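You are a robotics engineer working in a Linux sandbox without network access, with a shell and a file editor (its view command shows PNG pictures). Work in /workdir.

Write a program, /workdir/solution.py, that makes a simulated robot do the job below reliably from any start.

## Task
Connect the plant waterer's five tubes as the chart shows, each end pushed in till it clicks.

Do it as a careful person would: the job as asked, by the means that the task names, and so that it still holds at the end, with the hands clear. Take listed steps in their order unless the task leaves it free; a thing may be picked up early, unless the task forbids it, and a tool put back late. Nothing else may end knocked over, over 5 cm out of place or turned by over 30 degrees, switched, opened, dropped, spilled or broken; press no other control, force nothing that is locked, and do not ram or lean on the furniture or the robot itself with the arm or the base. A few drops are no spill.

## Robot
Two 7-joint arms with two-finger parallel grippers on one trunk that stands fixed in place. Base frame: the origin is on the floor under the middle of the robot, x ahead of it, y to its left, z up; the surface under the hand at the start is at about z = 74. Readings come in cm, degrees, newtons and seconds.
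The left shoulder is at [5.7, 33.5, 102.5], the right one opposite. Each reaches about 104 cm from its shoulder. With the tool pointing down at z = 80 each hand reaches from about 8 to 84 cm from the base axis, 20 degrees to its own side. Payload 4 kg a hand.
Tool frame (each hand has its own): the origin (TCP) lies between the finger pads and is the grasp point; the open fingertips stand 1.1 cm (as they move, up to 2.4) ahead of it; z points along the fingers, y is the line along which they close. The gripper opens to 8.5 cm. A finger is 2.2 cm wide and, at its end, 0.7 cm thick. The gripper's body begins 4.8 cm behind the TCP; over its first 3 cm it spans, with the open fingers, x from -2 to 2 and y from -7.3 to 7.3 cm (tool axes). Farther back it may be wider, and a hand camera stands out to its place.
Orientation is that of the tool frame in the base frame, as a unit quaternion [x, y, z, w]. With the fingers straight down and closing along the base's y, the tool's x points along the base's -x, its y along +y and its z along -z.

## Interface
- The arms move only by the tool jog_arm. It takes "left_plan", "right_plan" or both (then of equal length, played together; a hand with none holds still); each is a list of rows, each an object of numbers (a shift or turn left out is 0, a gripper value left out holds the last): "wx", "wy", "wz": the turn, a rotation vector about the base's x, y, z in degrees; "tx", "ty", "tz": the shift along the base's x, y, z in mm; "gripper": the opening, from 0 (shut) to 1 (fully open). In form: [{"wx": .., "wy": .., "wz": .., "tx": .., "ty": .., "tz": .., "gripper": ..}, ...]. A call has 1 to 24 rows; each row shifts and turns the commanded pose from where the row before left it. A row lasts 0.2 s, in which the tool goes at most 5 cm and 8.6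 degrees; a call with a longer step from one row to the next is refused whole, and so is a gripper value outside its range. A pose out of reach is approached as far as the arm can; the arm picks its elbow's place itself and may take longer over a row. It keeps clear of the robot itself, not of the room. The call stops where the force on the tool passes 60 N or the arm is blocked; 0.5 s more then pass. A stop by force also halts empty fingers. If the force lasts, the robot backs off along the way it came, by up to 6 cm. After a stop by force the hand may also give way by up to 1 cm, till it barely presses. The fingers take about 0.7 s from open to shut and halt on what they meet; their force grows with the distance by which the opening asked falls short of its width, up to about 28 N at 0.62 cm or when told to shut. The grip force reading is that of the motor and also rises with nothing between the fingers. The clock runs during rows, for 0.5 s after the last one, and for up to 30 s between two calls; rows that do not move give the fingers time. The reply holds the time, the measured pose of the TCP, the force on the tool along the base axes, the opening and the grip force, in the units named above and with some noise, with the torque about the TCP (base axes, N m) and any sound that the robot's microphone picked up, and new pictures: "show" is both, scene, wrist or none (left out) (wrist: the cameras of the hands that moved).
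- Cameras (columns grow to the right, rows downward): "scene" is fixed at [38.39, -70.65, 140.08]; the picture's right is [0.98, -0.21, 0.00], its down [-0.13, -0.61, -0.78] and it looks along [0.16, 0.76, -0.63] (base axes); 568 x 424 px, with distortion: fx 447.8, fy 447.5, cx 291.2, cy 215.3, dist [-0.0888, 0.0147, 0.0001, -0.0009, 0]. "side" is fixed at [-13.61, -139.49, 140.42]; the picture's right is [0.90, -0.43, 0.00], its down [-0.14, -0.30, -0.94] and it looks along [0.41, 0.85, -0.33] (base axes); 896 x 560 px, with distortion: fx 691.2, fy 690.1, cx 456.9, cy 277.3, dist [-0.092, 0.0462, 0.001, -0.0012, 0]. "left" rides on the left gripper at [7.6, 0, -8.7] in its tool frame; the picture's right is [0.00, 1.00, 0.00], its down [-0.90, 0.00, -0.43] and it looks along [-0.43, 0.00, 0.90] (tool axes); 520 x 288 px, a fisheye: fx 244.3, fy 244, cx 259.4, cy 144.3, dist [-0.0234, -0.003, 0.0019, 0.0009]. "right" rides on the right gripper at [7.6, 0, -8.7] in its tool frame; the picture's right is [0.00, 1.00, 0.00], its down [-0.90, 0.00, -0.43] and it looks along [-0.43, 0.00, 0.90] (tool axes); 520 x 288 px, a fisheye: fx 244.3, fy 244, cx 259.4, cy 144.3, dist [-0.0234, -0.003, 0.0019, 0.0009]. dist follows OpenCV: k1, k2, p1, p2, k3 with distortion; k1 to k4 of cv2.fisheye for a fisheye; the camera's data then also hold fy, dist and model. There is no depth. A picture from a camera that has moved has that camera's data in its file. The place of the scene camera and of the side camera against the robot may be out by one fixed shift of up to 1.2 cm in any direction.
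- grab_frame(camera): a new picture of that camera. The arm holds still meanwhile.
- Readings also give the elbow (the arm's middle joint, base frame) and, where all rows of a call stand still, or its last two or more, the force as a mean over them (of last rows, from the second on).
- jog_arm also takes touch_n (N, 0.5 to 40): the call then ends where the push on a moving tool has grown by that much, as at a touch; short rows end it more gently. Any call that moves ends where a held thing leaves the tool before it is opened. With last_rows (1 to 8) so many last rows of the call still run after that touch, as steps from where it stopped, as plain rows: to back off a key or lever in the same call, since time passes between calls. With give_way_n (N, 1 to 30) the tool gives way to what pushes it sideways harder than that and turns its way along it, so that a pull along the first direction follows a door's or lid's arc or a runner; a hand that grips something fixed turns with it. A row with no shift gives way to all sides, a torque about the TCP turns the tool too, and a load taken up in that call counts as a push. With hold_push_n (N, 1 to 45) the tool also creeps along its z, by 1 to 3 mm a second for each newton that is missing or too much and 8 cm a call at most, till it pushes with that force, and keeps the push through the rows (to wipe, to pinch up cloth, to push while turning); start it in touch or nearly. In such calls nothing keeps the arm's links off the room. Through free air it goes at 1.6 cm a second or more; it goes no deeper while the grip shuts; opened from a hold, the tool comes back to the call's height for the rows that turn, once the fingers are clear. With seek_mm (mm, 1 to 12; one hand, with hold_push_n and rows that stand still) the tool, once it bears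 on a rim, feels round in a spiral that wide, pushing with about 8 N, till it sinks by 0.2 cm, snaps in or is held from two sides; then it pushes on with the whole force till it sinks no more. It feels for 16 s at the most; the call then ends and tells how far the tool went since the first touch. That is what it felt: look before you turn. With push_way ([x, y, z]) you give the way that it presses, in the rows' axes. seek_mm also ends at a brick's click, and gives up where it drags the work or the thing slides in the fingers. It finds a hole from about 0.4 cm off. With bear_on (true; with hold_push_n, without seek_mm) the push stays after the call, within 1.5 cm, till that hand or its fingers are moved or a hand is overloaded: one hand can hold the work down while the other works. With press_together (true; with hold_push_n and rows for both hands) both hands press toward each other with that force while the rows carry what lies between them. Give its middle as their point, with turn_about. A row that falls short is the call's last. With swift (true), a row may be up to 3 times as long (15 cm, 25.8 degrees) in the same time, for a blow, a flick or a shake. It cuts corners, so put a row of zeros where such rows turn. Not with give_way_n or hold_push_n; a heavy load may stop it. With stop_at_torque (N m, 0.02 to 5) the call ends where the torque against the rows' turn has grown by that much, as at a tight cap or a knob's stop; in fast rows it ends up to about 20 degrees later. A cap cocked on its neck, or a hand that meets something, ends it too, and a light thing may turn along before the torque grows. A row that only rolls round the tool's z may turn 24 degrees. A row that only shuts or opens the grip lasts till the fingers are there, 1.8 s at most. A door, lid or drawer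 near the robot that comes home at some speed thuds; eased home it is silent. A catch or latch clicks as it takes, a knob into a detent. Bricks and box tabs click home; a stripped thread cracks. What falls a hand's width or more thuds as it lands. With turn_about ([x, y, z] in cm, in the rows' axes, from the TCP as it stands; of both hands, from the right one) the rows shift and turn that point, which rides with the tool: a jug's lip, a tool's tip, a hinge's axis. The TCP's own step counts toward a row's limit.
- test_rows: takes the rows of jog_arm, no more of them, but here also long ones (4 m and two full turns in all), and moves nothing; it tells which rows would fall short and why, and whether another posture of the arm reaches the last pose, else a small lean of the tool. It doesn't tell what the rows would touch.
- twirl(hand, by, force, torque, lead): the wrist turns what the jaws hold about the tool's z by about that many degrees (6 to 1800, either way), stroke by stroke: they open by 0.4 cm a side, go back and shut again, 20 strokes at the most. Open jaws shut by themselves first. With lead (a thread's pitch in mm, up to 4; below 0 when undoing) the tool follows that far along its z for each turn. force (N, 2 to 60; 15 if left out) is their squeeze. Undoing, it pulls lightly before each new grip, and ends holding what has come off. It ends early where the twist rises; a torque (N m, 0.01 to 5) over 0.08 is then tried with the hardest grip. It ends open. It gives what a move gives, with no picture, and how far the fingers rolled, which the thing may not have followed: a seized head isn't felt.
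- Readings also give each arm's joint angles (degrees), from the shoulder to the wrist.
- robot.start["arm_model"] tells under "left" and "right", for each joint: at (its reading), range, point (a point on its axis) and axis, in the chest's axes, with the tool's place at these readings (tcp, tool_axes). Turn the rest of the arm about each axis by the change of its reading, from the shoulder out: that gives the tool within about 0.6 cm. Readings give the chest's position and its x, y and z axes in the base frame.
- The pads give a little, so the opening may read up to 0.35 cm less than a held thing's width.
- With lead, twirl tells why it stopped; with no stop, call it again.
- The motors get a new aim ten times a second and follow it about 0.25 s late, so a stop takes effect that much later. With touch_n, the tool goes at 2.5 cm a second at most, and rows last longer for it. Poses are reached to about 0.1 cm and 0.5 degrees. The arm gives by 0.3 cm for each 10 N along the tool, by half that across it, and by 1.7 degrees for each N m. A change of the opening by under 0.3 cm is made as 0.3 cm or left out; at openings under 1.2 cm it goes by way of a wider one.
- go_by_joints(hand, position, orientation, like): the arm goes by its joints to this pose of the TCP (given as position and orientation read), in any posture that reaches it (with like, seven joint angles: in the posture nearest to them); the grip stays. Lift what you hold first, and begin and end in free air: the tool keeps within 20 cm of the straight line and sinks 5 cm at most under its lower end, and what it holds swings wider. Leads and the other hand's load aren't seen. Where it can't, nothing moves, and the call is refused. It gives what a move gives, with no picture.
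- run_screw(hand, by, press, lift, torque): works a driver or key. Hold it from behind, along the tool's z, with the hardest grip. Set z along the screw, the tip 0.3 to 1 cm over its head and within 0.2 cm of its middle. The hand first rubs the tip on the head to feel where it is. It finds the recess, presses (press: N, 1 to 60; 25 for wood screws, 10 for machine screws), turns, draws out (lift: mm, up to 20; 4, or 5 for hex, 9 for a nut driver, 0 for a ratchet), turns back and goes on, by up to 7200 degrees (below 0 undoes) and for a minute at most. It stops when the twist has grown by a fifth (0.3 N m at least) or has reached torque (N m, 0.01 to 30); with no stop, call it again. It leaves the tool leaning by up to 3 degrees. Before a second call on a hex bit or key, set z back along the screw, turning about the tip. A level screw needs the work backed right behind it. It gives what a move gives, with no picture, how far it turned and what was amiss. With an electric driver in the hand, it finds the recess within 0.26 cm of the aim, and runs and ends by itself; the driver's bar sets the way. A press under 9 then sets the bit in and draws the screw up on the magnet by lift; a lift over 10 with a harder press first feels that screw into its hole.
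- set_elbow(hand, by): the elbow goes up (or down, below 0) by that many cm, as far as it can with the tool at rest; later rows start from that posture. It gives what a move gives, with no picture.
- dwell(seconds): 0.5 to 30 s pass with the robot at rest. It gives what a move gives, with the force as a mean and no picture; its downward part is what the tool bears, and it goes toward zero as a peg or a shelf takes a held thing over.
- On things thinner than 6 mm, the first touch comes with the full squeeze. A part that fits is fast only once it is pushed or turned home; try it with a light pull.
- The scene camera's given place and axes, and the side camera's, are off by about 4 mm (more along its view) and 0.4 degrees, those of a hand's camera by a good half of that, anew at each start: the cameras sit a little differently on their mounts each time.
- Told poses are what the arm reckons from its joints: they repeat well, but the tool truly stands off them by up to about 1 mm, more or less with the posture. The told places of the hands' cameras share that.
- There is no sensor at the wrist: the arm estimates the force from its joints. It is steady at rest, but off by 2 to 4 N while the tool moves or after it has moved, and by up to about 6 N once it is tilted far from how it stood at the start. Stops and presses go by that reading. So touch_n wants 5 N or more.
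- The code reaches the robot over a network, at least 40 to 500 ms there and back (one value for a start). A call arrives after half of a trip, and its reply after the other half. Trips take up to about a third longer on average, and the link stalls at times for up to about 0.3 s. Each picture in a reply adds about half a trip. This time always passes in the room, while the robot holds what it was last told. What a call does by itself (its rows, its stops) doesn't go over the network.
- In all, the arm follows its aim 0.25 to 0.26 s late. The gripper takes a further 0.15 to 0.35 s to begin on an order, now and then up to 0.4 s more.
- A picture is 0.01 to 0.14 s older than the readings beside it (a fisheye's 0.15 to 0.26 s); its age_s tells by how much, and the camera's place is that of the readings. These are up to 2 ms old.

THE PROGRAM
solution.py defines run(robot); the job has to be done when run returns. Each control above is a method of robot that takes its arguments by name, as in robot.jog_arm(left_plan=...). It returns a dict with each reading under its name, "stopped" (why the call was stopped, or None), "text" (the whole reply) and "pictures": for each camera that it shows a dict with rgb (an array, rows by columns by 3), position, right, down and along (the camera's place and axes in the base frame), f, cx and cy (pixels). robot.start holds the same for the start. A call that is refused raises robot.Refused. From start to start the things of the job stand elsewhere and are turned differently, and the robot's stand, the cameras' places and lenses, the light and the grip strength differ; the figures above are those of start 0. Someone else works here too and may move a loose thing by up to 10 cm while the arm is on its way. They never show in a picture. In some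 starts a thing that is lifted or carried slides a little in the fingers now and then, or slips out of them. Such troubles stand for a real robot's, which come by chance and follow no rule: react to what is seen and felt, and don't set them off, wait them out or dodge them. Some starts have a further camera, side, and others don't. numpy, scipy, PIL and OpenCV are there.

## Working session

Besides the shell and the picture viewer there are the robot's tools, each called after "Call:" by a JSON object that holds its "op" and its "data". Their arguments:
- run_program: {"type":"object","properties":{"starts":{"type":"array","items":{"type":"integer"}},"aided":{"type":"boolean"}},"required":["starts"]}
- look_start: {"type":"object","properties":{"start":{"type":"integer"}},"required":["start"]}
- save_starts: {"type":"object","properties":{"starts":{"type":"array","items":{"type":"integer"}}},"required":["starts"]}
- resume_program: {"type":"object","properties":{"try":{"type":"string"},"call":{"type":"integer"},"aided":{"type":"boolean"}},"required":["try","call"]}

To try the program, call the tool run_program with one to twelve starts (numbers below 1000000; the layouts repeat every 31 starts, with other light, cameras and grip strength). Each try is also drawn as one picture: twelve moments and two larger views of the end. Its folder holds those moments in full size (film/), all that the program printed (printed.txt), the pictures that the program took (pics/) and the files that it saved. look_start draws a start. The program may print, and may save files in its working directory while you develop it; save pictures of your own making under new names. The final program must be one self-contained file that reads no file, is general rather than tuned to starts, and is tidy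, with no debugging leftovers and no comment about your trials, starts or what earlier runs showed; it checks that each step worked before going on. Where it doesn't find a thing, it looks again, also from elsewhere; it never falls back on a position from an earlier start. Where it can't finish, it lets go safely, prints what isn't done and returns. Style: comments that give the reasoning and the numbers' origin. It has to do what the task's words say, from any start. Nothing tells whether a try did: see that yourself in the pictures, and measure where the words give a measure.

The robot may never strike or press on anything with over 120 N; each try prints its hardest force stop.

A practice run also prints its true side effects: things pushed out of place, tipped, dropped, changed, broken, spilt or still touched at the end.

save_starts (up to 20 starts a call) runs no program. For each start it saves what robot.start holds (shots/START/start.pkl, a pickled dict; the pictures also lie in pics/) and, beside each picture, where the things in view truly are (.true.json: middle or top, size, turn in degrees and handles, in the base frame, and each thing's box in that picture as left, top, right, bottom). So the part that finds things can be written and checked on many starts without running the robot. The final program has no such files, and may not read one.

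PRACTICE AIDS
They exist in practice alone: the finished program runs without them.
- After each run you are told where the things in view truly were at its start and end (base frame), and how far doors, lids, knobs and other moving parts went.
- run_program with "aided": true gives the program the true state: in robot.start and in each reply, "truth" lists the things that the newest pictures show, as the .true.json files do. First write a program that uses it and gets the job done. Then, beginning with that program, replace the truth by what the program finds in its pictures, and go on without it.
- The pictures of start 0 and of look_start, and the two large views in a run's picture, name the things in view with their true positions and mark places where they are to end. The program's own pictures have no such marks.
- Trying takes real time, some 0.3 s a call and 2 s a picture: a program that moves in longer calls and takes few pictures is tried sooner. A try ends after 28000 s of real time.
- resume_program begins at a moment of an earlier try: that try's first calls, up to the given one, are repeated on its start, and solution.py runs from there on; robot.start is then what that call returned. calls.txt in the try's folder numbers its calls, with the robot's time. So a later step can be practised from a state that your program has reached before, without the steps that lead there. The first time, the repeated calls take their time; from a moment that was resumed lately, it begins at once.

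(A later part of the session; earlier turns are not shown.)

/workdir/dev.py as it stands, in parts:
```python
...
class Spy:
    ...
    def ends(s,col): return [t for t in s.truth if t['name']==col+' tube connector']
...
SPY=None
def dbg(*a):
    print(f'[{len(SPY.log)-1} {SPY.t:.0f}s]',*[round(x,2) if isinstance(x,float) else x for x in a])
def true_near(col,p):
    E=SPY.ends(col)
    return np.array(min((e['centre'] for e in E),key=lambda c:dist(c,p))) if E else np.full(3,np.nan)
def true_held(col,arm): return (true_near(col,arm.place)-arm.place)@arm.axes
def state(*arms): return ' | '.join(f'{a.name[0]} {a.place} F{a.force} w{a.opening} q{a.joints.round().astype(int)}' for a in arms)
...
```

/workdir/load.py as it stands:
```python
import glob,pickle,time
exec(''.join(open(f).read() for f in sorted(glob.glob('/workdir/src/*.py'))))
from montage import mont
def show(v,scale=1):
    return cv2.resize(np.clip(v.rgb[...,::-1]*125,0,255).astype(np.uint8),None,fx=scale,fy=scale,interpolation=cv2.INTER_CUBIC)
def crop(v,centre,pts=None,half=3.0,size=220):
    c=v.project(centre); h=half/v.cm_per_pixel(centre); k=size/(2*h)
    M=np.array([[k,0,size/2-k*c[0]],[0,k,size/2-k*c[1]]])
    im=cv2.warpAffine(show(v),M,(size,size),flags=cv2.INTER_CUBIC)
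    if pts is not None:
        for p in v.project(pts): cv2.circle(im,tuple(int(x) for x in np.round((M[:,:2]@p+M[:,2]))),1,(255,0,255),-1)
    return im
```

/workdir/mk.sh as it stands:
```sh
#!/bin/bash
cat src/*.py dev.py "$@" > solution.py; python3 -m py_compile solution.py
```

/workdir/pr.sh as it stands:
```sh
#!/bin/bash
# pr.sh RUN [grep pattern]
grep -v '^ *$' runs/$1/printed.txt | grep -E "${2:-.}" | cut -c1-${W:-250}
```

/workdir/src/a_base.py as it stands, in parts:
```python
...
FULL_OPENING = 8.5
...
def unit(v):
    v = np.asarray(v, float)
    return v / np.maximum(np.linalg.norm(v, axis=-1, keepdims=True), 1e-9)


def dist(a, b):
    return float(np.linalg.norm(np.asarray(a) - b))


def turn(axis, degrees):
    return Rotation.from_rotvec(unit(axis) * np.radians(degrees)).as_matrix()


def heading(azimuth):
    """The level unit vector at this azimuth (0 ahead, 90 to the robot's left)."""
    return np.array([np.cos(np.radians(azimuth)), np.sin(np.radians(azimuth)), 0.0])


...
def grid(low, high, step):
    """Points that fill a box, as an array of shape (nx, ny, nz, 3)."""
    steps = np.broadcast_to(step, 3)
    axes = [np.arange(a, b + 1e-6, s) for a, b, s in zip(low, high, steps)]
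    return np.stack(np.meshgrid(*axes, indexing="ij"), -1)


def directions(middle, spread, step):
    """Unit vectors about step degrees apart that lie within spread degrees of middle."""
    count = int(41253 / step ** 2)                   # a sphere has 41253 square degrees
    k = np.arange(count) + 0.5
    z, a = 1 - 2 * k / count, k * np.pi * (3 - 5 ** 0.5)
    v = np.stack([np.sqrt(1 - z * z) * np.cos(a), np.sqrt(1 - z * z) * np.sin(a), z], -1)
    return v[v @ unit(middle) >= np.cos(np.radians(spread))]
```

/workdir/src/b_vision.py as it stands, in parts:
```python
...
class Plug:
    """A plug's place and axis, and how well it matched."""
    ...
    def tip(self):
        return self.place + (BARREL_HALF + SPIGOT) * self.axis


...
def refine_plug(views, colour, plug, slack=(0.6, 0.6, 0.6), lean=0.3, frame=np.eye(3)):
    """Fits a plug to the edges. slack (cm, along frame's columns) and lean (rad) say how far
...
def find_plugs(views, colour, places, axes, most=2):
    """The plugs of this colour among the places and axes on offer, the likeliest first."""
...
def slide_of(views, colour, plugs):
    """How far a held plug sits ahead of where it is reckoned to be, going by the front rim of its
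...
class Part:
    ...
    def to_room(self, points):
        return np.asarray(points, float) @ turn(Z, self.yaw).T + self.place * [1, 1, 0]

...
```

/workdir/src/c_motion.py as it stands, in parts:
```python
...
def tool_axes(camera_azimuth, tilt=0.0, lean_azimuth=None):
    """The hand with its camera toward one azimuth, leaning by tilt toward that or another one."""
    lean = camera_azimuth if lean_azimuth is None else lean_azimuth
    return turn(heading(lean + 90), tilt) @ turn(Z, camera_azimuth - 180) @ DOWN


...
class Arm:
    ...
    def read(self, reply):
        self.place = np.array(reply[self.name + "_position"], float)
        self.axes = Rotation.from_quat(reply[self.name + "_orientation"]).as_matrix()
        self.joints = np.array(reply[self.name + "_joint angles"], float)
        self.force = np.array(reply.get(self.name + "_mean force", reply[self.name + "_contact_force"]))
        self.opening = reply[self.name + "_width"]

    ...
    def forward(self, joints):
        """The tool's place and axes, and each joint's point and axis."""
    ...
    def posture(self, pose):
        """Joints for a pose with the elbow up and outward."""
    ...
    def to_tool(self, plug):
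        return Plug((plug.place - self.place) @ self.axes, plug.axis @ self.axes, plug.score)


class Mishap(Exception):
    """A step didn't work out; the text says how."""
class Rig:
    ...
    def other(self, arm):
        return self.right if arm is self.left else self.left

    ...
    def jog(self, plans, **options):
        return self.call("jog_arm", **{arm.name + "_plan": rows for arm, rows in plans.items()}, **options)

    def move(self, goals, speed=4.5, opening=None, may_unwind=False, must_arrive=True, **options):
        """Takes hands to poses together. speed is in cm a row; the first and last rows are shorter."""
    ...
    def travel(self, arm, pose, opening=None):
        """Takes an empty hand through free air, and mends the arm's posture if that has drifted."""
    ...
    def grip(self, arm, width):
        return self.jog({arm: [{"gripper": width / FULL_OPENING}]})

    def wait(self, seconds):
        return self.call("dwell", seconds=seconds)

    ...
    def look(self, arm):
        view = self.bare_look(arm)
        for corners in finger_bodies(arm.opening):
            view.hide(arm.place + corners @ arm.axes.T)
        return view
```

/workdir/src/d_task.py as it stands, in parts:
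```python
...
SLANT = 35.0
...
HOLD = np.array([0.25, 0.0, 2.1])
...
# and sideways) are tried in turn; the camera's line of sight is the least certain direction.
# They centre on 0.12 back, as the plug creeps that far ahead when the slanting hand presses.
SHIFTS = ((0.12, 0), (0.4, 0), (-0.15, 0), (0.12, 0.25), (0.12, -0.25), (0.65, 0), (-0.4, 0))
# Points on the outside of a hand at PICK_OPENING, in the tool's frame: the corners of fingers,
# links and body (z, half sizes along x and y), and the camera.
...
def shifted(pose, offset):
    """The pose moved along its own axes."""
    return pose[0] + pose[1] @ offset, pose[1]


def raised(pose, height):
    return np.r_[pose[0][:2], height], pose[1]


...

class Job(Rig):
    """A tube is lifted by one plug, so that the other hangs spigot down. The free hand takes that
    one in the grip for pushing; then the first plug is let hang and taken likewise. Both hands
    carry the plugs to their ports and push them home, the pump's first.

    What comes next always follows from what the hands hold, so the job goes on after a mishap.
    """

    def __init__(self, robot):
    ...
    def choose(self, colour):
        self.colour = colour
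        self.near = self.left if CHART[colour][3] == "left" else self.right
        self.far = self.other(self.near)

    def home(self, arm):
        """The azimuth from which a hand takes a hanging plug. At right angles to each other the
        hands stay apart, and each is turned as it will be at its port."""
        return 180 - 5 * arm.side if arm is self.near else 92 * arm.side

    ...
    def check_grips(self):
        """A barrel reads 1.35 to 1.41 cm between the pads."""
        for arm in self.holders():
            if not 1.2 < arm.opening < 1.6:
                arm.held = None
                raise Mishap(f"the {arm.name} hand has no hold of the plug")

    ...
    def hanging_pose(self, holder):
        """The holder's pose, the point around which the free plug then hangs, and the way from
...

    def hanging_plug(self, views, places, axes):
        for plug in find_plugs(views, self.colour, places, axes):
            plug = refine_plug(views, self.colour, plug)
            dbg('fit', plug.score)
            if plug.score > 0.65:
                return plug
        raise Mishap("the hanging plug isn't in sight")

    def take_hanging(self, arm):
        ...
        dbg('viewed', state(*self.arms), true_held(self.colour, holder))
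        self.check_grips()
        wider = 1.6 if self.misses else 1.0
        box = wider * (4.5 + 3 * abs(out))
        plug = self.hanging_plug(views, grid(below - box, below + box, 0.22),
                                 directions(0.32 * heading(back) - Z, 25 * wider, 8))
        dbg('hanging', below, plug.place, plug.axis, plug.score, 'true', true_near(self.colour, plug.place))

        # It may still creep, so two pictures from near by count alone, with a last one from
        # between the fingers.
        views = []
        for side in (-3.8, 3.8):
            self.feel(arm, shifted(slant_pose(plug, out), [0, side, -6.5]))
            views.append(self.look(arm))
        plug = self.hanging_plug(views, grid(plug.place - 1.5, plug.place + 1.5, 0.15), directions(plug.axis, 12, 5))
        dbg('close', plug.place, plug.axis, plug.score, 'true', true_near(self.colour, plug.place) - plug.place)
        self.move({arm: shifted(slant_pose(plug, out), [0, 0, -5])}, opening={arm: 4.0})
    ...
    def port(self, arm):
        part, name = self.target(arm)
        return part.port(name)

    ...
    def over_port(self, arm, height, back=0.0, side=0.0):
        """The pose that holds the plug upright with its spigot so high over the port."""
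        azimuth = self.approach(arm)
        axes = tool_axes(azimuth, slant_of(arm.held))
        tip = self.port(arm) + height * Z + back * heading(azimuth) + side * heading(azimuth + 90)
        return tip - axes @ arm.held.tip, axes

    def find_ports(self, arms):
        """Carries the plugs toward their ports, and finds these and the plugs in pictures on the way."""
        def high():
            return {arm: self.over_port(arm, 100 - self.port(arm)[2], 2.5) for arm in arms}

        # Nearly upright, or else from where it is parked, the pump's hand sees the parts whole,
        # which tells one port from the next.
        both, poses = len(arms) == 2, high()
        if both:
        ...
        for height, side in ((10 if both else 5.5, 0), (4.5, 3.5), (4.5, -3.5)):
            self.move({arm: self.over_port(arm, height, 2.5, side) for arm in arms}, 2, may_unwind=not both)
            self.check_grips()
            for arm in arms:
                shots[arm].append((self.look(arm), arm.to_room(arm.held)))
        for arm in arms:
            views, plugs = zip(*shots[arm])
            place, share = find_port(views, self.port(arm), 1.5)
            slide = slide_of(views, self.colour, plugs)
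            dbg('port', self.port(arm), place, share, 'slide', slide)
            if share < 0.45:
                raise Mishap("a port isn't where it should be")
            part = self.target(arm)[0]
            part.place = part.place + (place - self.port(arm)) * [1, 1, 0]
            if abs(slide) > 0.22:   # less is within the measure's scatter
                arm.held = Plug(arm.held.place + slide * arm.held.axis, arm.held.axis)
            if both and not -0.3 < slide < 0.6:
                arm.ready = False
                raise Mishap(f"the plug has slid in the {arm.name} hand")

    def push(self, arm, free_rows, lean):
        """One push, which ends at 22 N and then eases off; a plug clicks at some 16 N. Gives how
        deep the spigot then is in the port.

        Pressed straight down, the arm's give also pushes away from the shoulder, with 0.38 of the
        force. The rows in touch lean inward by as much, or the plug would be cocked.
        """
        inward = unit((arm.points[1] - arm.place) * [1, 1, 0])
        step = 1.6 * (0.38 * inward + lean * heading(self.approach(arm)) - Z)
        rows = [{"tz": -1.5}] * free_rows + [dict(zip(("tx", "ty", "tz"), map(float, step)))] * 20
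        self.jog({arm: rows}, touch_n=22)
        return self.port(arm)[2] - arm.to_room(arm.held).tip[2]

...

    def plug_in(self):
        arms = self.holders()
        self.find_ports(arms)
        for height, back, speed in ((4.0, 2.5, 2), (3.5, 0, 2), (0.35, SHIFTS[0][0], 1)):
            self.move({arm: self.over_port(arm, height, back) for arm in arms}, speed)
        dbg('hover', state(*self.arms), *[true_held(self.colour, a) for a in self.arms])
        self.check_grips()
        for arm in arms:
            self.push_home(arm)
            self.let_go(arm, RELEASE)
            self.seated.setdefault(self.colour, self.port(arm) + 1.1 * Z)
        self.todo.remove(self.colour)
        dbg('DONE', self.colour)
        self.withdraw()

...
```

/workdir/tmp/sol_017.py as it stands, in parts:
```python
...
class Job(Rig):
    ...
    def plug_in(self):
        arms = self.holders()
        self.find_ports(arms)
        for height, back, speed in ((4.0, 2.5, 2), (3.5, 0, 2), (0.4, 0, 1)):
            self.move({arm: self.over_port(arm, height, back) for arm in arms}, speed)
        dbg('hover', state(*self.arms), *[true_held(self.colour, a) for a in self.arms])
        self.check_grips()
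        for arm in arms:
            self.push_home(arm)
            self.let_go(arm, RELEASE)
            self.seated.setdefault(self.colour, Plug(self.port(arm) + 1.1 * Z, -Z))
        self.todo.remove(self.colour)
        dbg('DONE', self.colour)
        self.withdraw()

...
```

View /workdir/tmp/a.png

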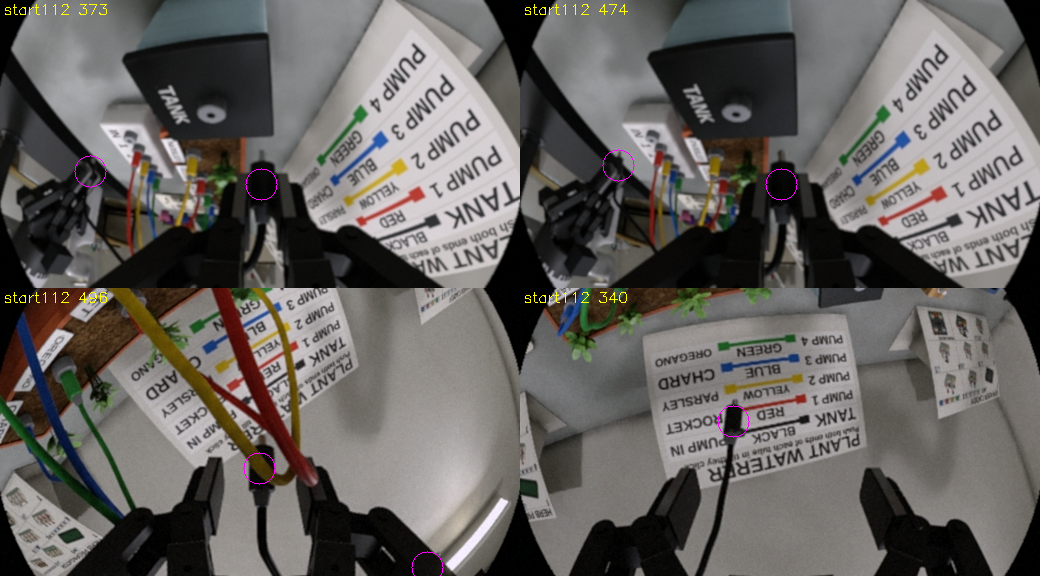

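```bash
cd /workdir && cat > t51.py <<'EOF'
# measured slide against the true one
import re,sys,glob,numpy as np
num=lambda s: np.array(s.split(),float)
ax=np.array([np.sin(np.radians(35)),0,np.cos(np.radians(35))]); cr=np.array([ax[2],0,-ax[0]])
R=[]
for d in sys.argv[1:]:
    held={};pend=[];true={}
    L=open(d+'/printed.txt').read().split('\n')
    for i,l in enumerate(L):
        if m:=re.search(r'took (\w) .*\] \[(.*?)\] true \[(.*?)\]',l): held[m[1]]=num(m[2])
        if m:=re.search(r'over l .* \[([^\[]*?)\] \[([^\[]*?)\]$',l):
            try: true={'l':num(m[1]),'r':num(m[2])}
            except: true={}
            k=0
        if (m:=re.search(r'port \[.*\] \[.*\] (\S+) slide (\S+)',l)) and true:
            col=next((re.search(r'DONE (\w+)|^(\w+) tube',x) for x in L[i:] if re.search(r'DONE (\w+)|^(\w+) tube',x)),None)
            if not col: continue
            col=col[1] or col[2]
            near='l' if col in('green','blue') else 'r'; h=near if k==0 else 'lr'.replace(near,''); k+=1
            if h in held: R.append((col,k,float(m[2]),(true[h]-held[h])@ax,(true[h]-held[h])@cr,(true[h]-[.25,0,2.1])@ax,d[5:],l[:10]))
for col in('red','yellow','green','blue','black'):
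    for k in(1,2):
        a=np.array([r[2:6] for r in R if r[:2]==(col,k)])
        if len(a): print(col,k,len(a),'meas-true %.2f sd %.2f max %.2f'%((a[:,0]-a[:,1]).mean(),(a[:,0]-a[:,1]).std(),abs(a[:,0]-a[:,1]).max()),'| true along %.2f sd %.2f'%(a[:,1].mean(),a[:,1].std()),'across %.2f sd %.2f max %.2f'%(a[:,2].mean(),a[:,2].std(),abs(a[:,2]).max()),'| vs nominal min %.2f'%a[:,3].min())
for r in R:
    if abs(r[2]-r[3])>0.22 or abs(r[2])>.25: print([round(float(x),2) if not isinstance(x,str) else x for x in r])
EOF
python3 t51.py runs/02[34]_* runs/017_*; cat > t52.py <<'EOF'
from t28 import *
log=pickle.load(open('runs/024_start96/log.pkl','rb'))
class R: start=log[0][2]
j=Job(R)
for col in('red','green'):
    j.choose(col)
    for holder in j.arms:
        for slant in(-90,35):
            holder.held=Plug([0,0,2],[np.sin(np.radians(slant)),0,np.cos(np.radians(slant))])
            pose,below,back=j.hanging_pose(holder)
            print(col,holder.name,slant,pose[0],[(dz,round(dist(holder.forward(holder.posture(raised(pose,pose[0][2]+dz)))[0],raised(pose,pose[0][2]+dz)[0]),1)) for dz in(0,4,8,12)],holder.posture(raised(pose,pose[0][2]+8)).round())
print(j.left.limit)
EOF
python3 t52.py
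```

```text
red 1 23 meas-true -1.07 sd 2.84 max 8.62 | true along 1.15 sd 2.81 across -2.56 sd 6.42 max 19.26 | vs nominal min -0.15
red 2 20 meas-true -0.05 sd 0.06 max 0.16 | true along 0.00 sd 0.10 across 0.05 sd 0.12 max 0.30 | vs nominal min -0.43
yellow 1 21 meas-true 0.02 sd 0.08 max 0.22 | true along 0.03 sd 0.09 across -0.08 sd 0.09 max 0.28 | vs nominal min -0.20
yellow 2 21 meas-true -0.03 sd 0.08 max 0.16 | true along 0.04 sd 0.12 across 0.01 sd 0.13 max 0.36 | vs nominal min -0.50
green 1 26 meas-true -0.77 sd 2.26 max 8.71 | true along 0.66 sd 2.18 across -1.59 sd 5.35 max 20.19 | vs nominal min -0.22
green 2 24 meas-true -0.10 sd 0.05 max 0.21 | true along 0.04 sd 0.07 across -0.13 sd 0.11 max 0.29 | vs nominal min -0.17
blue 1 21 meas-true -0.10 sd 0.06 max 0.24 | true along 0.05 sd 0.07 across -0.05 sd 0.08 max 0.23 | vs nominal min -0.18
blue 2 21 meas-true -0.08 sd 0.06 max 0.17 | true along 0.04 sd 0.05 across -0.09 sd 0.12 max 0.26 | vs nominal min -0.20
black 1 24 meas-true -0.14 sd 0.22 max 1.11 | true along 0.03 sd 0.18 across -0.08 sd 0.11 max 0.44 | vs nominal min -0.37
black 2 21 meas-true -0.07 sd 0.05 max 0.14 | true along 0.02 sd 0.05 across -0.03 sd 0.07 max 0.17 | vs nominal min -0.20
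['yellow', 1.0, 0.08, -0.14, 0.03, -0.14, '024_start100', '[145 306s]']
['black', 1.0, -0.52, -0.44, -0.05, -0.37, '024_start103', '[387 760s]']
['blue', 1.0, -0.05, 0.19, -0.05, 0.13, '024_start112', '[221 478s]']
['black', 1.0, -0.43, -0.15, -0.16, -0.23, '024_start112', '[373 772s]']
['black', 1.0, 0.05, 0.29, -0.15, 0.15, '024_start112', '[403 817s]']
['black', 1.0, -0.5, 0.61, -0.44, 0.68, '024_start112', '[474 965s]']
['green', 1.0, -0.15, 0.09, -0.19, 0.02, '017_start101', '[216 459s]']
['yellow', 2.0, -0.3, -0.41, 0.36, -0.5, '017_start118', '[121 277s]']
['black', 1.0, -0.15, 0.08, -0.13, -0.02, '017_start94', '[358 745s]']
['red', 2.0, -0.33, -0.37, 0.28, -0.43, '017_start98', '[70 141s] ']
['red', 1.0, 0.03, 8.3, -19.24, 8.21, '017_start98', '[101 198s]']
['red', 1.0, 0.02, 8.31, -19.26, 8.22, '017_start98', '[128 241s]']
['red', 1.0, -0.02, 8.6, -18.94, 8.52, '017_start98', '[180 352s]']
['green', 1.0, -0.33, 8.13, -20.06, 8.01, '017_start98', '[606 1322s']
['green', 1.0, -0.4, 8.31, -20.19, 8.19, '017_start98', '[633 1365s']
red left -90 [ 51.2   13.16 121.3 ] [(0, 0.0), (4, 0.0), (8, 0.0), (12, 0.3)] [ -16.   43. -107.   37.   44.  111.   34.]
red left 35 [ 49.8    9.82 117.5 ] [(0, 0.0), (4, 0.5), (8, 1.4), (12, 2.3)] [  29.   26.    1.   36.    2.  113. -130.]
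red right -90 [ 40.81  -0.32 121.3 ] [(0, 0.0), (4, 0.0), (8, 0.0), (12, 0.0)] [ 19.  27. -85.  53.  65. 113. -69.]
red right 35 [ 39.58  -5.73 117.5 ] [(0, 0.0), (4, 0.1), (8, 0.9), (12, 1.8)] [ 30.  19. -14.  46.   3. 113. 133.]
green left -90 [ 40.81   0.32 121.3 ] [(0, 0.0), (4, 0.0), (8, 0.0), (12, 0.0)] [ 19.  27. -85.  53.  65. 113. -69.]
green left 35 [ 39.58   5.73 117.5 ] [(0, 0.0), (4, 0.1), (8, 0.9), (12, 1.8)] [ 30.  19. -14.  46.   3. 113. 133.]
green right -90 [ 51.2  -13.16 121.3 ] [(0, 0.0), (4, 0.0), (8, 0.0), (12, 0.3)] [ -17.   43. -107.   38.   44.  111.   34.]
green right 35 [ 49.8   -9.82 117.5 ] [(0, 0.0), (4, 0.5), (8, 1.4), (12, 2.3)] [  29.   26.    1.   36.    2.  113. -130.]
[[-175.  175.]
 [-126.  126.]
 [-175.  175.]
 [   2.  145.]
 [-175.  175.]
 [-117.  117.]
 [-175.  175.]]
```

```bash
cd /workdir && cp src/d_task.py tmp/d_task_024.py && python3 - <<'EOF'
s=open('src/d_task.py').read()
def rep(a,b):
    global s
    assert s.count(a)==1,(s.count(a),a)
    s=s.replace(a,b)
rep('''# They centre on 0.12 back, as the plug creeps that far ahead when the slanting hand presses.
SHIFTS = ((0.12, 0), (0.4, 0), (-0.15, 0), (0.12, 0.25), (0.12, -0.25), (0.65, 0), (-0.4, 0))
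''','''SHIFTS = ((0, 0), (0.27, 0), (-0.27, 0), (0, 0.25), (0, -0.25), (0.55, 0), (-0.55, 0))
''')
rep('''class Job(Rig):''','''def spare(held):
    """How much farther a held plug stands out of the fingers than in the grip for pushing."""
    return float((held.place - HOLD) @ held.axis)


class Job(Rig):''')
a=s.index('    def hanging_plug(self'); b=s.index('        # It may still creep, so two')
s=s[:a]+'''    def hanging_plug(self, views, places, axes, least=0.65):
        for plug in find_plugs(views, self.colour, places, axes, 3):
            plug = refine_plug(views, self.colour, plug)
            dbg('fit', plug.score)
            if plug.score > least:
                return plug
        raise Mishap("the hanging plug isn't in sight")

    def spot_hanging(self, arm, below, back):
        """Finds the hanging plug in two pictures from afar."""
        holder, out, views = self.other(arm), heading(self.home(arm)), []
        afar = below + 10.8 * out + 10 * Z, tool_axes(self.home(arm), SLANT)
        self.travel(arm, shifted(afar, [0, 4, 0]), FULL_OPENING)
        self.wait(2.0)              # the plug stops swinging
        views.append(self.look(arm))
        self.move({arm: shifted(afar, [0, -4, 0])})
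        views.append(self.look(arm))
        dbg('viewed', state(*self.arms), true_held(self.colour, holder))
        self.check_grips()
        try:
            box = 4.5 + 3 * abs(out)
            return self.hanging_plug(views, grid(below - box, below + box, 0.22),
                                     directions(0.32 * heading(back) - Z, 25, 8), 0.72)
        except Mishap:              # a tube keeps some of the bends it is given, and may hang far off
            return self.hanging_plug(views, grid(below - [12, 12, 14], below + [12, 12, 8], 0.3),
                                     directions(-Z, 100, 11))

    def take_hanging(self, arm):
        """The free hand takes the hanging plug in the grip for pushing."""
        holder, out = self.other(arm), heading(self.home(arm))
        pose, below, back = self.hanging_pose(holder)
        if dist(pose[0], holder.place) > 1:
            self.travel(holder, pose)
        self.check_grips()
        plug = self.spot_hanging(arm, below, back)
        dbg('hanging', below, plug.place, plug.axis, plug.score, 'true', true_near(self.colour, plug.place))
        if (rise := min(below[2] - plug.place[2], 10)) > 3:
            # It hangs among the finished tubes. To go higher, the wrist has to lean toward its shoulder.
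            lean = turn(np.cross(Z, holder.points[1] - holder.place), 1.5 * rise)
            self.move({holder: (holder.place + rise * Z, lean @ holder.axes)}, 2, must_arrive=False)
            plug = self.spot_hanging(arm, below, back)
            dbg('raised', rise, plug.place, plug.axis, plug.score, 'true', true_near(self.colour, plug.place))

'''+s[b:]
rep('''            slide = slide_of(views, self.colour, plugs)
            dbg('port', self.port(arm), place, share, 'slide', slide)
''','''            dbg('port', self.port(arm), place, share)
''')
rep('''            if abs(slide) > 0.22:   # less is within the measure's scatter
                arm.held = Plug(arm.held.place + slide * arm.held.axis, arm.held.axis)
            if both and not -0.3 < slide < 0.6:
                arm.ready = False
                raise Mishap(f"the plug has slid in the {arm.name} hand")
''','''            self.note_slide(arm, views, plugs)
            # Farther back the spigot can't get into the mouth; farther out the pads barely hold.
            if both and abs(spare(arm.held)) > 0.8:
                arm.ready = False
                raise Mishap(f"the plug has slid in the {arm.name} hand")
''')
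rep('''    def find_ports(self, arms):''','''    def note_slide(self, arm, views, plugs):
        slide = slide_of(views, self.colour, plugs)
        dbg('slide', arm.name, slide, 'true', (true_held(self.colour, arm) - arm.held.place) @ arm.held.axis)
        if abs(slide) > 0.22:       # less is within the measure's scatter
            arm.held = Plug(arm.held.place + slide * arm.held.axis, arm.held.axis)

    def find_ports(self, arms):''')
a=s.index('    def push(self, arm'); b=s.index('    def plug_in(self)')
s=s[:a]+'''    def depth(self, arm):
        """How deep the spigot is in its port: 0 on the rim, about 0.6 in the mouth and 1 at home."""
        return self.port(arm)[2] - arm.to_room(arm.held).tip[2]

    def push(self, arm):
        """Whether the plug clicks. That takes some 16 N; the call ends at 22 N and then eases off.
        The rows lean a little toward the shoulder, as the arm gives the other way when it presses."""
        clicks = self.clicks
        step = 2.0 * (0.17 * unit((arm.points[1] - arm.place) * [1, 1, 0]) - Z)
        self.jog({arm: [dict(zip(("tx", "ty", "tz"), map(float, step)))] * 15}, touch_n=22)
        dbg('pushed', arm.name, arm.to_room(arm.held).tip - self.port(arm), arm.force, arm.opening, self.clicks - clicks, true_held(self.colour, arm))
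        return self.clicks > clicks

    def regrip(self, arm):
        """Takes a plug higher up, while it stands in the port's mouth between loose fingers."""
        plug = arm.to_room(arm.held)
        higher = arm.place + spare(arm.held) * plug.axis, arm.axes
        self.grip(arm, 1.9)
        self.move({arm: higher}, 0.5, must_arrive=False)
        self.grip(arm, 0)
        arm.held = arm.to_tool(plug)
        dbg('regrip', arm.held.place, true_held(self.colour, arm), [(e['centre'], e['tilt']) for e in SPY.ends(self.colour)])
        self.check_grips()

    def push_home(self, arm):
        """Pushes till the plug clicks. One that bears on the rim or jams aslant is lifted a little
        and shifted; one that sits so far back that the pads meet the port is taken higher up."""
        clicks = self.clicks
        for back, side in SHIFTS:
            if back or side:
                dbg('shift', back, side)
                self.move({arm: self.over_port(arm, min(0.25 - self.depth(arm), 0.3), back, side)}, 0.5,
                          must_arrive=False)
            if self.clicks > clicks or self.push(arm):
                return
            self.check_grips()
            self.note_slide(arm, [self.look(arm)], [arm.to_room(arm.held)])
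            if self.depth(arm) > 0.4 and spare(arm.held) < -0.3:
                self.regrip(arm)
                if self.clicks > clicks or self.push(arm):
                    return
        arm.ready = self.colour in self.seated      # if it can, it takes the plug anew
        raise Mishap("the plug didn't click")

'''+s[b:]
rep("(0.35, SHIFTS[0][0], 1))","(0.4, 0, 1))")
open('src/d_task.py','w').write(s)
EOF
cat > f1.py <<'EOF'

# fault: every hanging plug is taken 0.55..0.7 cm too far toward its spigot; every other time unknowingly
_sp=slant_pose; _take=Job.take_hanging; N=[0]
def take(self,arm):
    global slant_pose
    N[0]+=1; d=(0.55,0.62,0.7)[N[0]%3]; ax=np.array([np.sin(np.radians(35)),0,np.cos(np.radians(35))])
    slant_pose=lambda plug,out: _sp(plug,out,35.0,HOLD-d*ax)
    try: _take(self,arm)
    finally: slant_pose=_sp
    if N[0]//2%2: arm.held=Plug(arm.held.place+d*arm.held.axis,arm.held.axis)
Job.take_hanging=take
EOF
./mk.sh f1.py && echo ok
```

```text
ok
```

Call:
{"op": "run_program", "data": {"starts": [112,100], "aided": true}}

```text
start 112: the program ran to its end; ended at 1311 s after 714 calls; force stops 0; side effects: none; picture: runs/025_start112/film.png
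truly, at the start (base frame, cm): blue tube middle [32.6, 32.3, 74.8]; blue tube connector middle [40.5, 37.5, 74.7], turned -65.0 degrees; blue tube connector middle [42.4, 33.5, 74.7], turned -65.0 degrees; black tube middle [24.7, 29.7, 74.4]; black tube connector middle [34.3, 28.8, 74.7], turned -109.0 degrees; black tube connector middle [32.9, 24.6, 74.7], turned -109.0 degrees; green tube middle [36.2, 27.0, 74.4]; green tube connector middle [45.2, 23.3, 74.7], turned -126.0 degrees; green tube connector middle [42.6, 19.8, 74.7], turned -126.0 degrees; red tube middle [23.2, -17.0, 74.5]; red tube connector middle [30.1, -10.2, 74.8], turned -58.0 degrees; red tube connector middle [32.2, -13.7, 74.7], turned -57.0 degrees; yellow tube middle [25.6, -17.0, 74.6]; yellow tube connector middle [34.8, -20.2, 74.7], turned -122.0 degrees; yellow tube connector middle [32.4, -23.7, 74.7], turned -121.0 degrees; dip tube middle [48.8, 45.5, 79.9], turned 90.0 degrees
truly, at the end (base frame, cm): blue tube middle [46.8, -5.2, 88.5]; blue tube connector middle [53.4, -14.7, 83.0], turned 118.0 degrees; blue tube connector middle [40.6, 3.2, 80.8], turned 125.0 degrees; black tube middle [35.9, 16.3, 77.8]; black tube connector middle [25.0, 10.9, 75.5], turned 79.0 degrees; black tube connector middle [32.3, 25.8, 75.0], turned 82.0 degrees; green tube middle [46.8, -3.2, 90.9]; green tube connector middle [53.1, -6.5, 83.1], turned 140.0 degrees; green tube connector middle [41.7, -0.4, 80.8], turned 140.0 degrees; red tube middle [46.8, 4.1, 87.7]; red tube connector middle [52.9, 1.7, 82.9], turned -171.0 degrees; red tube connector middle [47.1, 2.7, 76.4], turned 170.0 degrees; yellow tube middle [46.4, 5.9, 90.1]; yellow tube connector middle [39.4, 6.9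, 80.8], turned 79.0 degrees; yellow tube connector middle [52.7, 9.8, 83.1], turned 38.0 degrees; sealed water tank middle [56.0, 24.8, 79.6], turned -80.0 degrees
                                                                                                                                                                                                                                                                                                                                                                                                                                                                                                                                                                                                                                                                                                                                                                                                                                                                                                                                                                                                                                                                                                                                                                                                                                                                                                                                                                                                                                                                                                                                                                                                                                                                                                                                                                                                                                                                                                                                                                                                                                                                                                                                                                                                                                                                                                                           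                                                                                                                                                                                                                                         
real 3131 sim 1310.8 calls 714

start 100: the program ran to its end; ended at 1417 s after 754 calls; force stops 0; side effects: none; picture: runs/025_start100/film.png
truly, at the start (base frame, cm): blue tube middle [43.4, 43.5, 74.4]; blue tube connector middle [53.1, 43.5, 74.7], turned -103.0 degrees; blue tube connector middle [52.0, 39.2, 74.7], turned -103.0 degrees; black tube middle [31.5, 31.6, 74.4]; black tube connector middle [41.1, 32.8, 74.7], turned -97.0 degrees; black tube connector middle [40.6, 28.4, 74.7], turned -97.0 degrees; green tube middle [28.8, 6.2, 74.3]; green tube connector middle [36.4, 12.2, 74.7], turned -65.0 degrees; green tube connector middle [38.2, 8.2, 74.7], turned -65.0 degrees; red tube middle [35.3, -3.4, 74.5]; red tube connector middle [44.3, -4.0, 74.9], turned 96.0 degrees; red tube connector middle [43.9, -6.7, 74.7], turned 62.0 degrees; yellow tube middle [37.3, -16.8, 74.4]; yellow tube connector middle [46.6, -18.2, 74.7], turned -112.0 degrees; yellow tube connector middle [45.9, -21.0, 74.7], turned -104.0 degrees; drip pump middle [47.9, 8.1, 76.8], turned -90.0 degrees
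truly, at the end (base frame, cm): blue tube middle [53.7, -1.0, 90.3]; blue tube connector middle [58.2, -9.5, 83.1], turned 139.0 degrees; blue tube connector middle [49.6, 6.2, 80.7], turned 116.0 degrees; black tube middle [56.1, 22.0, 91.6]; black tube connector middle [50.1, 17.7, 80.8], turned 69.0 degrees; black tube connector middle [61.9, 30.0, 86.3], turned 19.0 degrees; green tube middle [54.2, 1.9, 90.9]; green tube connector middle [58.5, -1.4, 82.9], turned 139.0 degrees; green tube connector middle [49.5, 2.5, 80.7], turned 113.0 degrees; red tube middle [53.3, 10.6, 90.6]; red tube connector middle [58.7, 6.8, 82.9], turned -137.0 degrees; red tube connector middle [49.9, 13.9, 80.7], turned -122.0 degrees; yellow tube middle [54.2, 11.5, 90.9]; yellow tube connector middle [49.8, 10.1, 80.7], turned 71.0 degrees; yellow tube connector middle [59.0, 15.0, 82.9], turned 53.0 degrees; sealed water tank middle [61.4, 30.0, 79.6], turned -86.0 degrees
                                                                                                                                                                                                                                                                                                                                                                                                                                                                                                                                                                                                                                                                                                                                                                                                                                                                                                                                                                                                                                                                                                                                                                                                                                                                                                                                                                                                                                                                            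                                                                                                                                                                                                                                                                                                                                                                                                                                                                                                                                                                                                                                                                                                                                                                                                                                                                                                                                                                                                                                                                                        
real 3016 sim 1416.8 calls 754
```

```bash
cd /workdir; W=190 ./pr.sh 025_start112 "pushed|regrip|slide|shift|MISHAP|DONE|raised|snap|^[A-Za-z]" | sed 's/stopped: stopped in.*|/|/' | cut -c1-170 | head -150
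```

```text
[73 138s] slide right -0.77 true -0.58
red tube: the plug has slid in the right hand
[73 138s] MISHAP the plug has slid in the right hand l [54.98  5.9  89.62] F[-1.9 -3.7  1.9] w1.35 q[ -16   42  -47  104    7   21 -134] | r [38.63  9.96 88.04] F[-2.1  1
[102 176s] slide right -0.64 true -0.51
[102 176s] slide left -0.12 true 0.02
   [106 184.2] jog_arm stopped: stopped in row 14 (right hand): the force on the tool changed by as much as was asked; the commanded pose now lies on the row's line, as f
[106 184s] pushed right [-0.05  0.07 -0.73] [-1.7  3.4 -0.1] 1.35 1 [-0.06  0.02  1.79]
[108 189s] pushed left [ 0.02  0.02 -0.67] [ 2.9 -5.8  0.9] 1.35 0 [ 0.02 -0.04  1.54]
[109 189s] slide left 0.12 true 0.03
[112 193s] regrip [ 0.31 -0.04  2.12] [0.39 0.02 2.1 ] [([52.8, 1.8, 83.2], 1), ([42.3, 6.7, 80.8], 1)]
   [113 195.4] jog_arm stopped: stopped in row 9 (left hand): the force on the tool changed by as much as was asked; the commanded pose now lies on the row's line, as far
[113 195s] pushed left [ 0.03 -0.02 -0.9 ] [ 1.2 -5.   1.8] 1.35 1 [ 0.48 -0.07  2.12]
[114 196s] DONE red
[181 351s] slide right -0.02 true 0.11
[181 351s] slide left 0.03 true 0.08
[185 359s] pushed right [-0.08  0.03 -0.6 ] [-0.8  3.4  0.3] 1.39 0 [-0.15  0.01  1.57]
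[186 359s] slide right 0.17 true 0.1
[189 363s] regrip [0.25 0.05 2.13] [ 0.23 -0.05  2.27] [([42.5, 2.8, 81.0], 2), ([52.6, 9.9, 84.2], 1)]
   [190 365.6] jog_arm stopped: stopped in row 9 (right hand): the force on the tool changed by as much as was asked; the commanded pose now lies on the row's line, as fa
[190 366s] pushed right [-0.01  0.1  -0.93] [-2.3  0.2  0.9] 1.39 1 [ 0.25 -0.02  2.21]
   [192 369.7] jog_arm stopped: stopped in row 13 (left hand): the force on the tool changed by as much as was asked; the commanded pose now lies on the row's line, as fa
[192 370s] pushed left [-0.09  0.08 -0.69] [ 1.4 -1.6  1.5] 1.39 1 [ 0.06 -0.05  1.62]
[193 371s] DONE yellow
[259 515s] slide left -0.67 true -0.44
[259 515s] slide right -0.65 true -0.52
[263 523s] pushed left [-0.    0.05 -0.51] [ 2.5 -2.1  0.4] 1.39 0 [-0.04  0.1   1.61]
[264 523s] slide left 0.24 true 0.19
[267 527s] regrip [0.3  0.01 2.14] [0.35 0.11 2.06] [([53.0, -14.6, 84.2], 1), ([42.7, -0.9, 81.0], 0)]
   [268 529.5] jog_arm stopped: stopped in row 9 (left hand): the force on the tool changed by as much as was asked; the commanded pose now lies on the row's line, as far
[268 530s] pushed left [-0.01  0.02 -1.04] [ 1.4 -2.4  0.8] 1.39 1 [0.34 0.11 2.07]
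   [270 533.7] jog_arm stopped: stopped in row 13 (right hand): the force on the tool changed by as much as was asked; the commanded pose now lies on the row's line, as f
[270 534s] pushed right [-0.09 -0.03 -0.73] [-2.3  1.6  0.4] 1.39 1 [-0.13 -0.02  1.81]
[271 535s] DONE blue
[337 653s] slide left -0.05 true 0.19
[337 653s] slide right -0.1 true 0.07
   [341 661.2] jog_arm stopped: stopped in row 15 (left hand): the force on the tool changed by as much as was asked; the commanded pose now lies on the row's line, as fa
[341 661s] pushed left [ 0.06  0.03 -0.76] [ 1.2 -3.3 -0.3] 1.39 1 [0.14 0.13 1.73]
   [343 665.6] jog_arm stopped: stopped in row 14 (right hand): the force on the tool changed by as much as was asked; the commanded pose now lies on the row's line, as f
[343 666s] pushed right [-0.07 -0.08 -0.77] [-2.3  1.7  0.7] 1.39 1 [-0.23 -0.04  1.71]
[344 667s] DONE green
[411 797s] slide right -0.68 true -0.68
[411 797s] slide left -0.83 true -0.63
black tube: the plug has slid in the left hand
[411 797s] MISHAP the plug has slid in the left hand l [60.01 28.22 93.74] F[ 0.5 -3.9  0.5] w1.39 q[-41  51 -53  79   3  62 -95] | r [38.47 13.68 87.91] F[-2.2  1.6 -0.1
[440 838s] slide right -0.02 true 0.12
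[440 838s] slide left -0.1 true 0.08
[444 847s] pushed right [-0.11  0.03 -0.59] [-2.   4.   0.5] 1.39 0 [-0.17 -0.07  1.61]
[445 847s] slide right 0.47 true 0.11
[445 847s] shift 0.27 0
[447 851s] pushed right [-0.4  -0.09 -1.05] [-2.7  4.5 -0.3] 1.39 0 [-0.08  0.03  1.68]
[448 851s] slide right 0.03 true -0.25
[448 851s] shift -0.27 0
[450 855s] pushed right [ 0.11 -0.16 -1.05] [-4.7  0.6  2. ] 1.39 0 [-0.15 -0.02  1.72]
[451 855s] slide right -0.02 true -0.25
[451 855s] shift 0 0.25
[453 859s] pushed right [ 0.28 -0.17 -1.05] [-2.9  5.   0.4] 1.39 0 [-0.18  0.03  1.63]
[454 859s] slide right -0.01 true -0.34
[454 859s] shift 0 -0.25
[456 863s] pushed right [ 0.   -0.12 -1.06] [-3.5  0.4  1.3] 1.39 0 [-0.15 -0.06  1.59]
[457 863s] slide right -0.01 true -0.36
[457 863s] shift 0.55 0
[459 867s] pushed right [-0.56 -0.   -1.05] [-3.  -1.6  1.4] 1.39 0 [-0.21  0.02  1.64]
[460 867s] slide right -0.02 true -0.35
[460 867s] shift -0.55 0
[462 872s] pushed right [ 0.4   0.14 -1.05] [-3.  -0.1  0.3] 1.39 0 [-0.22  0.01  1.64]
[463 872s] slide right -0.01 true -0.35
black tube: the plug didn't click
[463 872s] MISHAP the plug didn't click l [56.36 25.81 88.96] F[ 1.6 -3.9  1.4] w1.35 q[-41  50 -51  92   2  50 -93] | r [41.59 10.52 82.23] F[-3.  -0.1  0.3] w1.39 q[ 42
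[478 898s] raised 8.1 [ 45.79   2.98 103.33] [ 0.02  0.33 -0.94] 0.88 true [ 45.9   3.1 103.3]
[498 923s] slide right -0.07 true 0.03
[498 923s] slide left -0.07 true 0.06
[502 932s] pushed right [-0.33 -0.26 -1.95] [-3.1  4.7 14. ] 1.39 0 [-0.09 -0.02  1.64]
[503 932s] slide right -0.19 true 0.05
[506 937s] regrip [0.01 0.39 1.53] [-3.19 11.63  8.48] [([47.7, 20.7, 75.9], 24), ([56.4, 24.8, 87.7], 0)]
black tube: the right hand has no hold of the plug
[506 937s] MISHAP the right hand has no hold of the plug l [56.38 25.84 89.01] F[ 0.61 -5.89  0.13] w1.35 q[-38  48 -44  91  -5  50 -88] | r [40.86  8.68 81.  ] F[-4.55  
[522 961s] raised 8.15 [ 46.2    2.96 102.83] [ 0.01  0.34 -0.94] 0.84 true [ 46.2   3.  102.9]
[542 987s] slide right -0.73 true -0.62
[542 987s] slide left -0.1 true 0.04
[546 996s] pushed right [-0.27 -0.04 -1.36] [-1.9  5.1 20. ] 1.39 0 [-0.11 -0.02  1.55]
[547 996s] slide right 0.01 true 0.14
[550 1001s] regrip [-0.36  0.5   1.36] [-2.   11.62  8.07] [([46.2, 19.3, 75.9], 24), ([56.4, 24.8, 87.6], 3)]
black tube: the right hand has no hold of the plug
[550 1001s] MISHAP the right hand has no hold of the plug l [56.37 25.84 89.  ] F[-0.15 -5.18  1.66] w1.35 q[ -44   54  -58   92   10   50 -100] | r [40.45  7.36 81.24] F
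[566 1026s] raised 8.37 [ 46.15   2.97 103.07] [ 0.03  0.35 -0.94] 0.86 true [ 46.2   3.1 103.1]
[586 1052s] slide right -0.6 true -0.46
[586 1052s] slide left -0.14 true 0.07
[590 1061s] pushed right [ 0.04 -0.17 -1.02] [0.5 1.9 1.6] 1.39 0 [-0.13 -0.01  1.8 ]
[591 1061s] slide right 0.04 true 0.18
[594 1065s] regrip [ 0.07 -0.05  2.12] [-3.2  12.66 10.41] [([47.5, 19.3, 75.9], 29), ([56.4, 24.9, 87.6], 3)]
black tube: the right hand has no hold of the plug
[594 1065s] MISHAP the right hand has no hold of the plug l [56.33 25.91 88.96] F[ 1.39 -3.8  -0.22] w1.35 q[ -44   54  -57   91   10   51 -100] | r [39.5   6.18 82.44] F
[610 1088s] raised 9.05 [ 46.26   3.08 103.22] [ 0.08  0.4  -0.91] 0.81 true [ 46.2   3.2 103.3]
[630 1114s] slide right -0.02 true 0.13
[630 1114s] slide left -0.07 true 0.08
[634 1122s] pushed right [-0.03  0.06 -0.65] [-2.   3.8  1.1] 1.39 0 [-0.09 -0.    1.59]
[635 1122s] slide right 0.5 true 0.05
[635 1122s] shift 0.27 0
[637 1126s] pushed right [-0.45 -0.1  -1.19] [-1.9  4.4  0. ] 1.39 0 [-0.11  0.05  1.55]
[638 1126s] slide right 0.06 true -0.49
[638 1126s] shift -0.27 0
[640 1130s] pushed right [ 0.15 -0.11 -1.17] [-5.2  0.2  0.9] 1.39 0 [-0.08 -0.05  1.56]
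[641 1130s] slide right -0.0 true -0.47
[641 1130s] shift 0 0.25
[643 1134s] pushed right [ 0.14 -0.12 -1.16] [-3.2  4.4  0. ] 1.39 0 [-0.11 -0.03  1.59]
[644 1134s] slide right 0.1 true -0.46
[644 1134s] shift 0 -0.25
[646 1138s] pushed right [ 0.08 -0.12 -1.15] [-3.6 -2.1  0.6] 1.39 0 [-0.16 -0.07  1.63]
[647 1138s] slide right 0.13 true -0.45
[647 1138s] shift 0.55 0
[649 1142s] pushed right [-0.7  -0.03 -1.19] [-2.8  0.9  0.2] 1.39 0 [-0.14 -0.03  1.58]
[650 1142s] slide right 0.03 true -0.49
[650 1142s] shift -0.55 0
[652 1147s] pushed right [ 0.58  0.09 -1.19] [-3.1  1.3 -0.7] 1.39 0 [-0.16 -0.05  1.58]
[653 1147s] slide right 0.1 true -0.49
black tube: the plug didn't click
[653 1147s] MISHAP the plug didn't click l [56.41 25.82 89.05] F[ 0.9 -3.6  1. ] w1.35 q[ -44   54  -58   91   10   51 -100] | r [37.97  8.49 82.21] F[-3.1  1.3 -0.7] w1.
black tube: the hanging plug isn't in sight
[663 1164s] MISHAP the hanging plug isn't in sight l [ 49.8    9.84 117.42] F[ 1.1 -3.3  0.6] w1.35 q[  12   34  -44   43   26  112 -144] | r [ 41.    -2.47 112.49] F[-2.
black tube: the hanging plug isn't in sight
[668 1172s] MISHAP the hanging plug isn't in sight l [ 49.8    9.83 117.43] F[-0.1 -1.9  0.5] w1.35 q[  12   34  -44   43   26  112 -144] | r [ 40.87  -2.55 112.47] F[-3.
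black tube: the hanging plug isn't in sight
[673 1179s] MISHAP the hanging plug isn't in sight l [ 49.8    9.82 117.42] F[-0.4 -2.5  1.2] w1.35 q[  12   34  -44   43   26  112 -144] | r [ 40.92  -2.52 112.54] F[-3.
black tube: the hanging plug isn't in sight
[707 1281s] MISHAP the hanging plug isn't in sight l [ 51.2   13.05 121.41] F[ 1.1 -4.6  1.7] w1.39 q[ -28   47 -106   60   37   95   31] | r [ 41.54  -0.82 112.46] F[-2.
Not done, these tubes aren't connected: black
real 3131 sim 1310.8 calls 714
```

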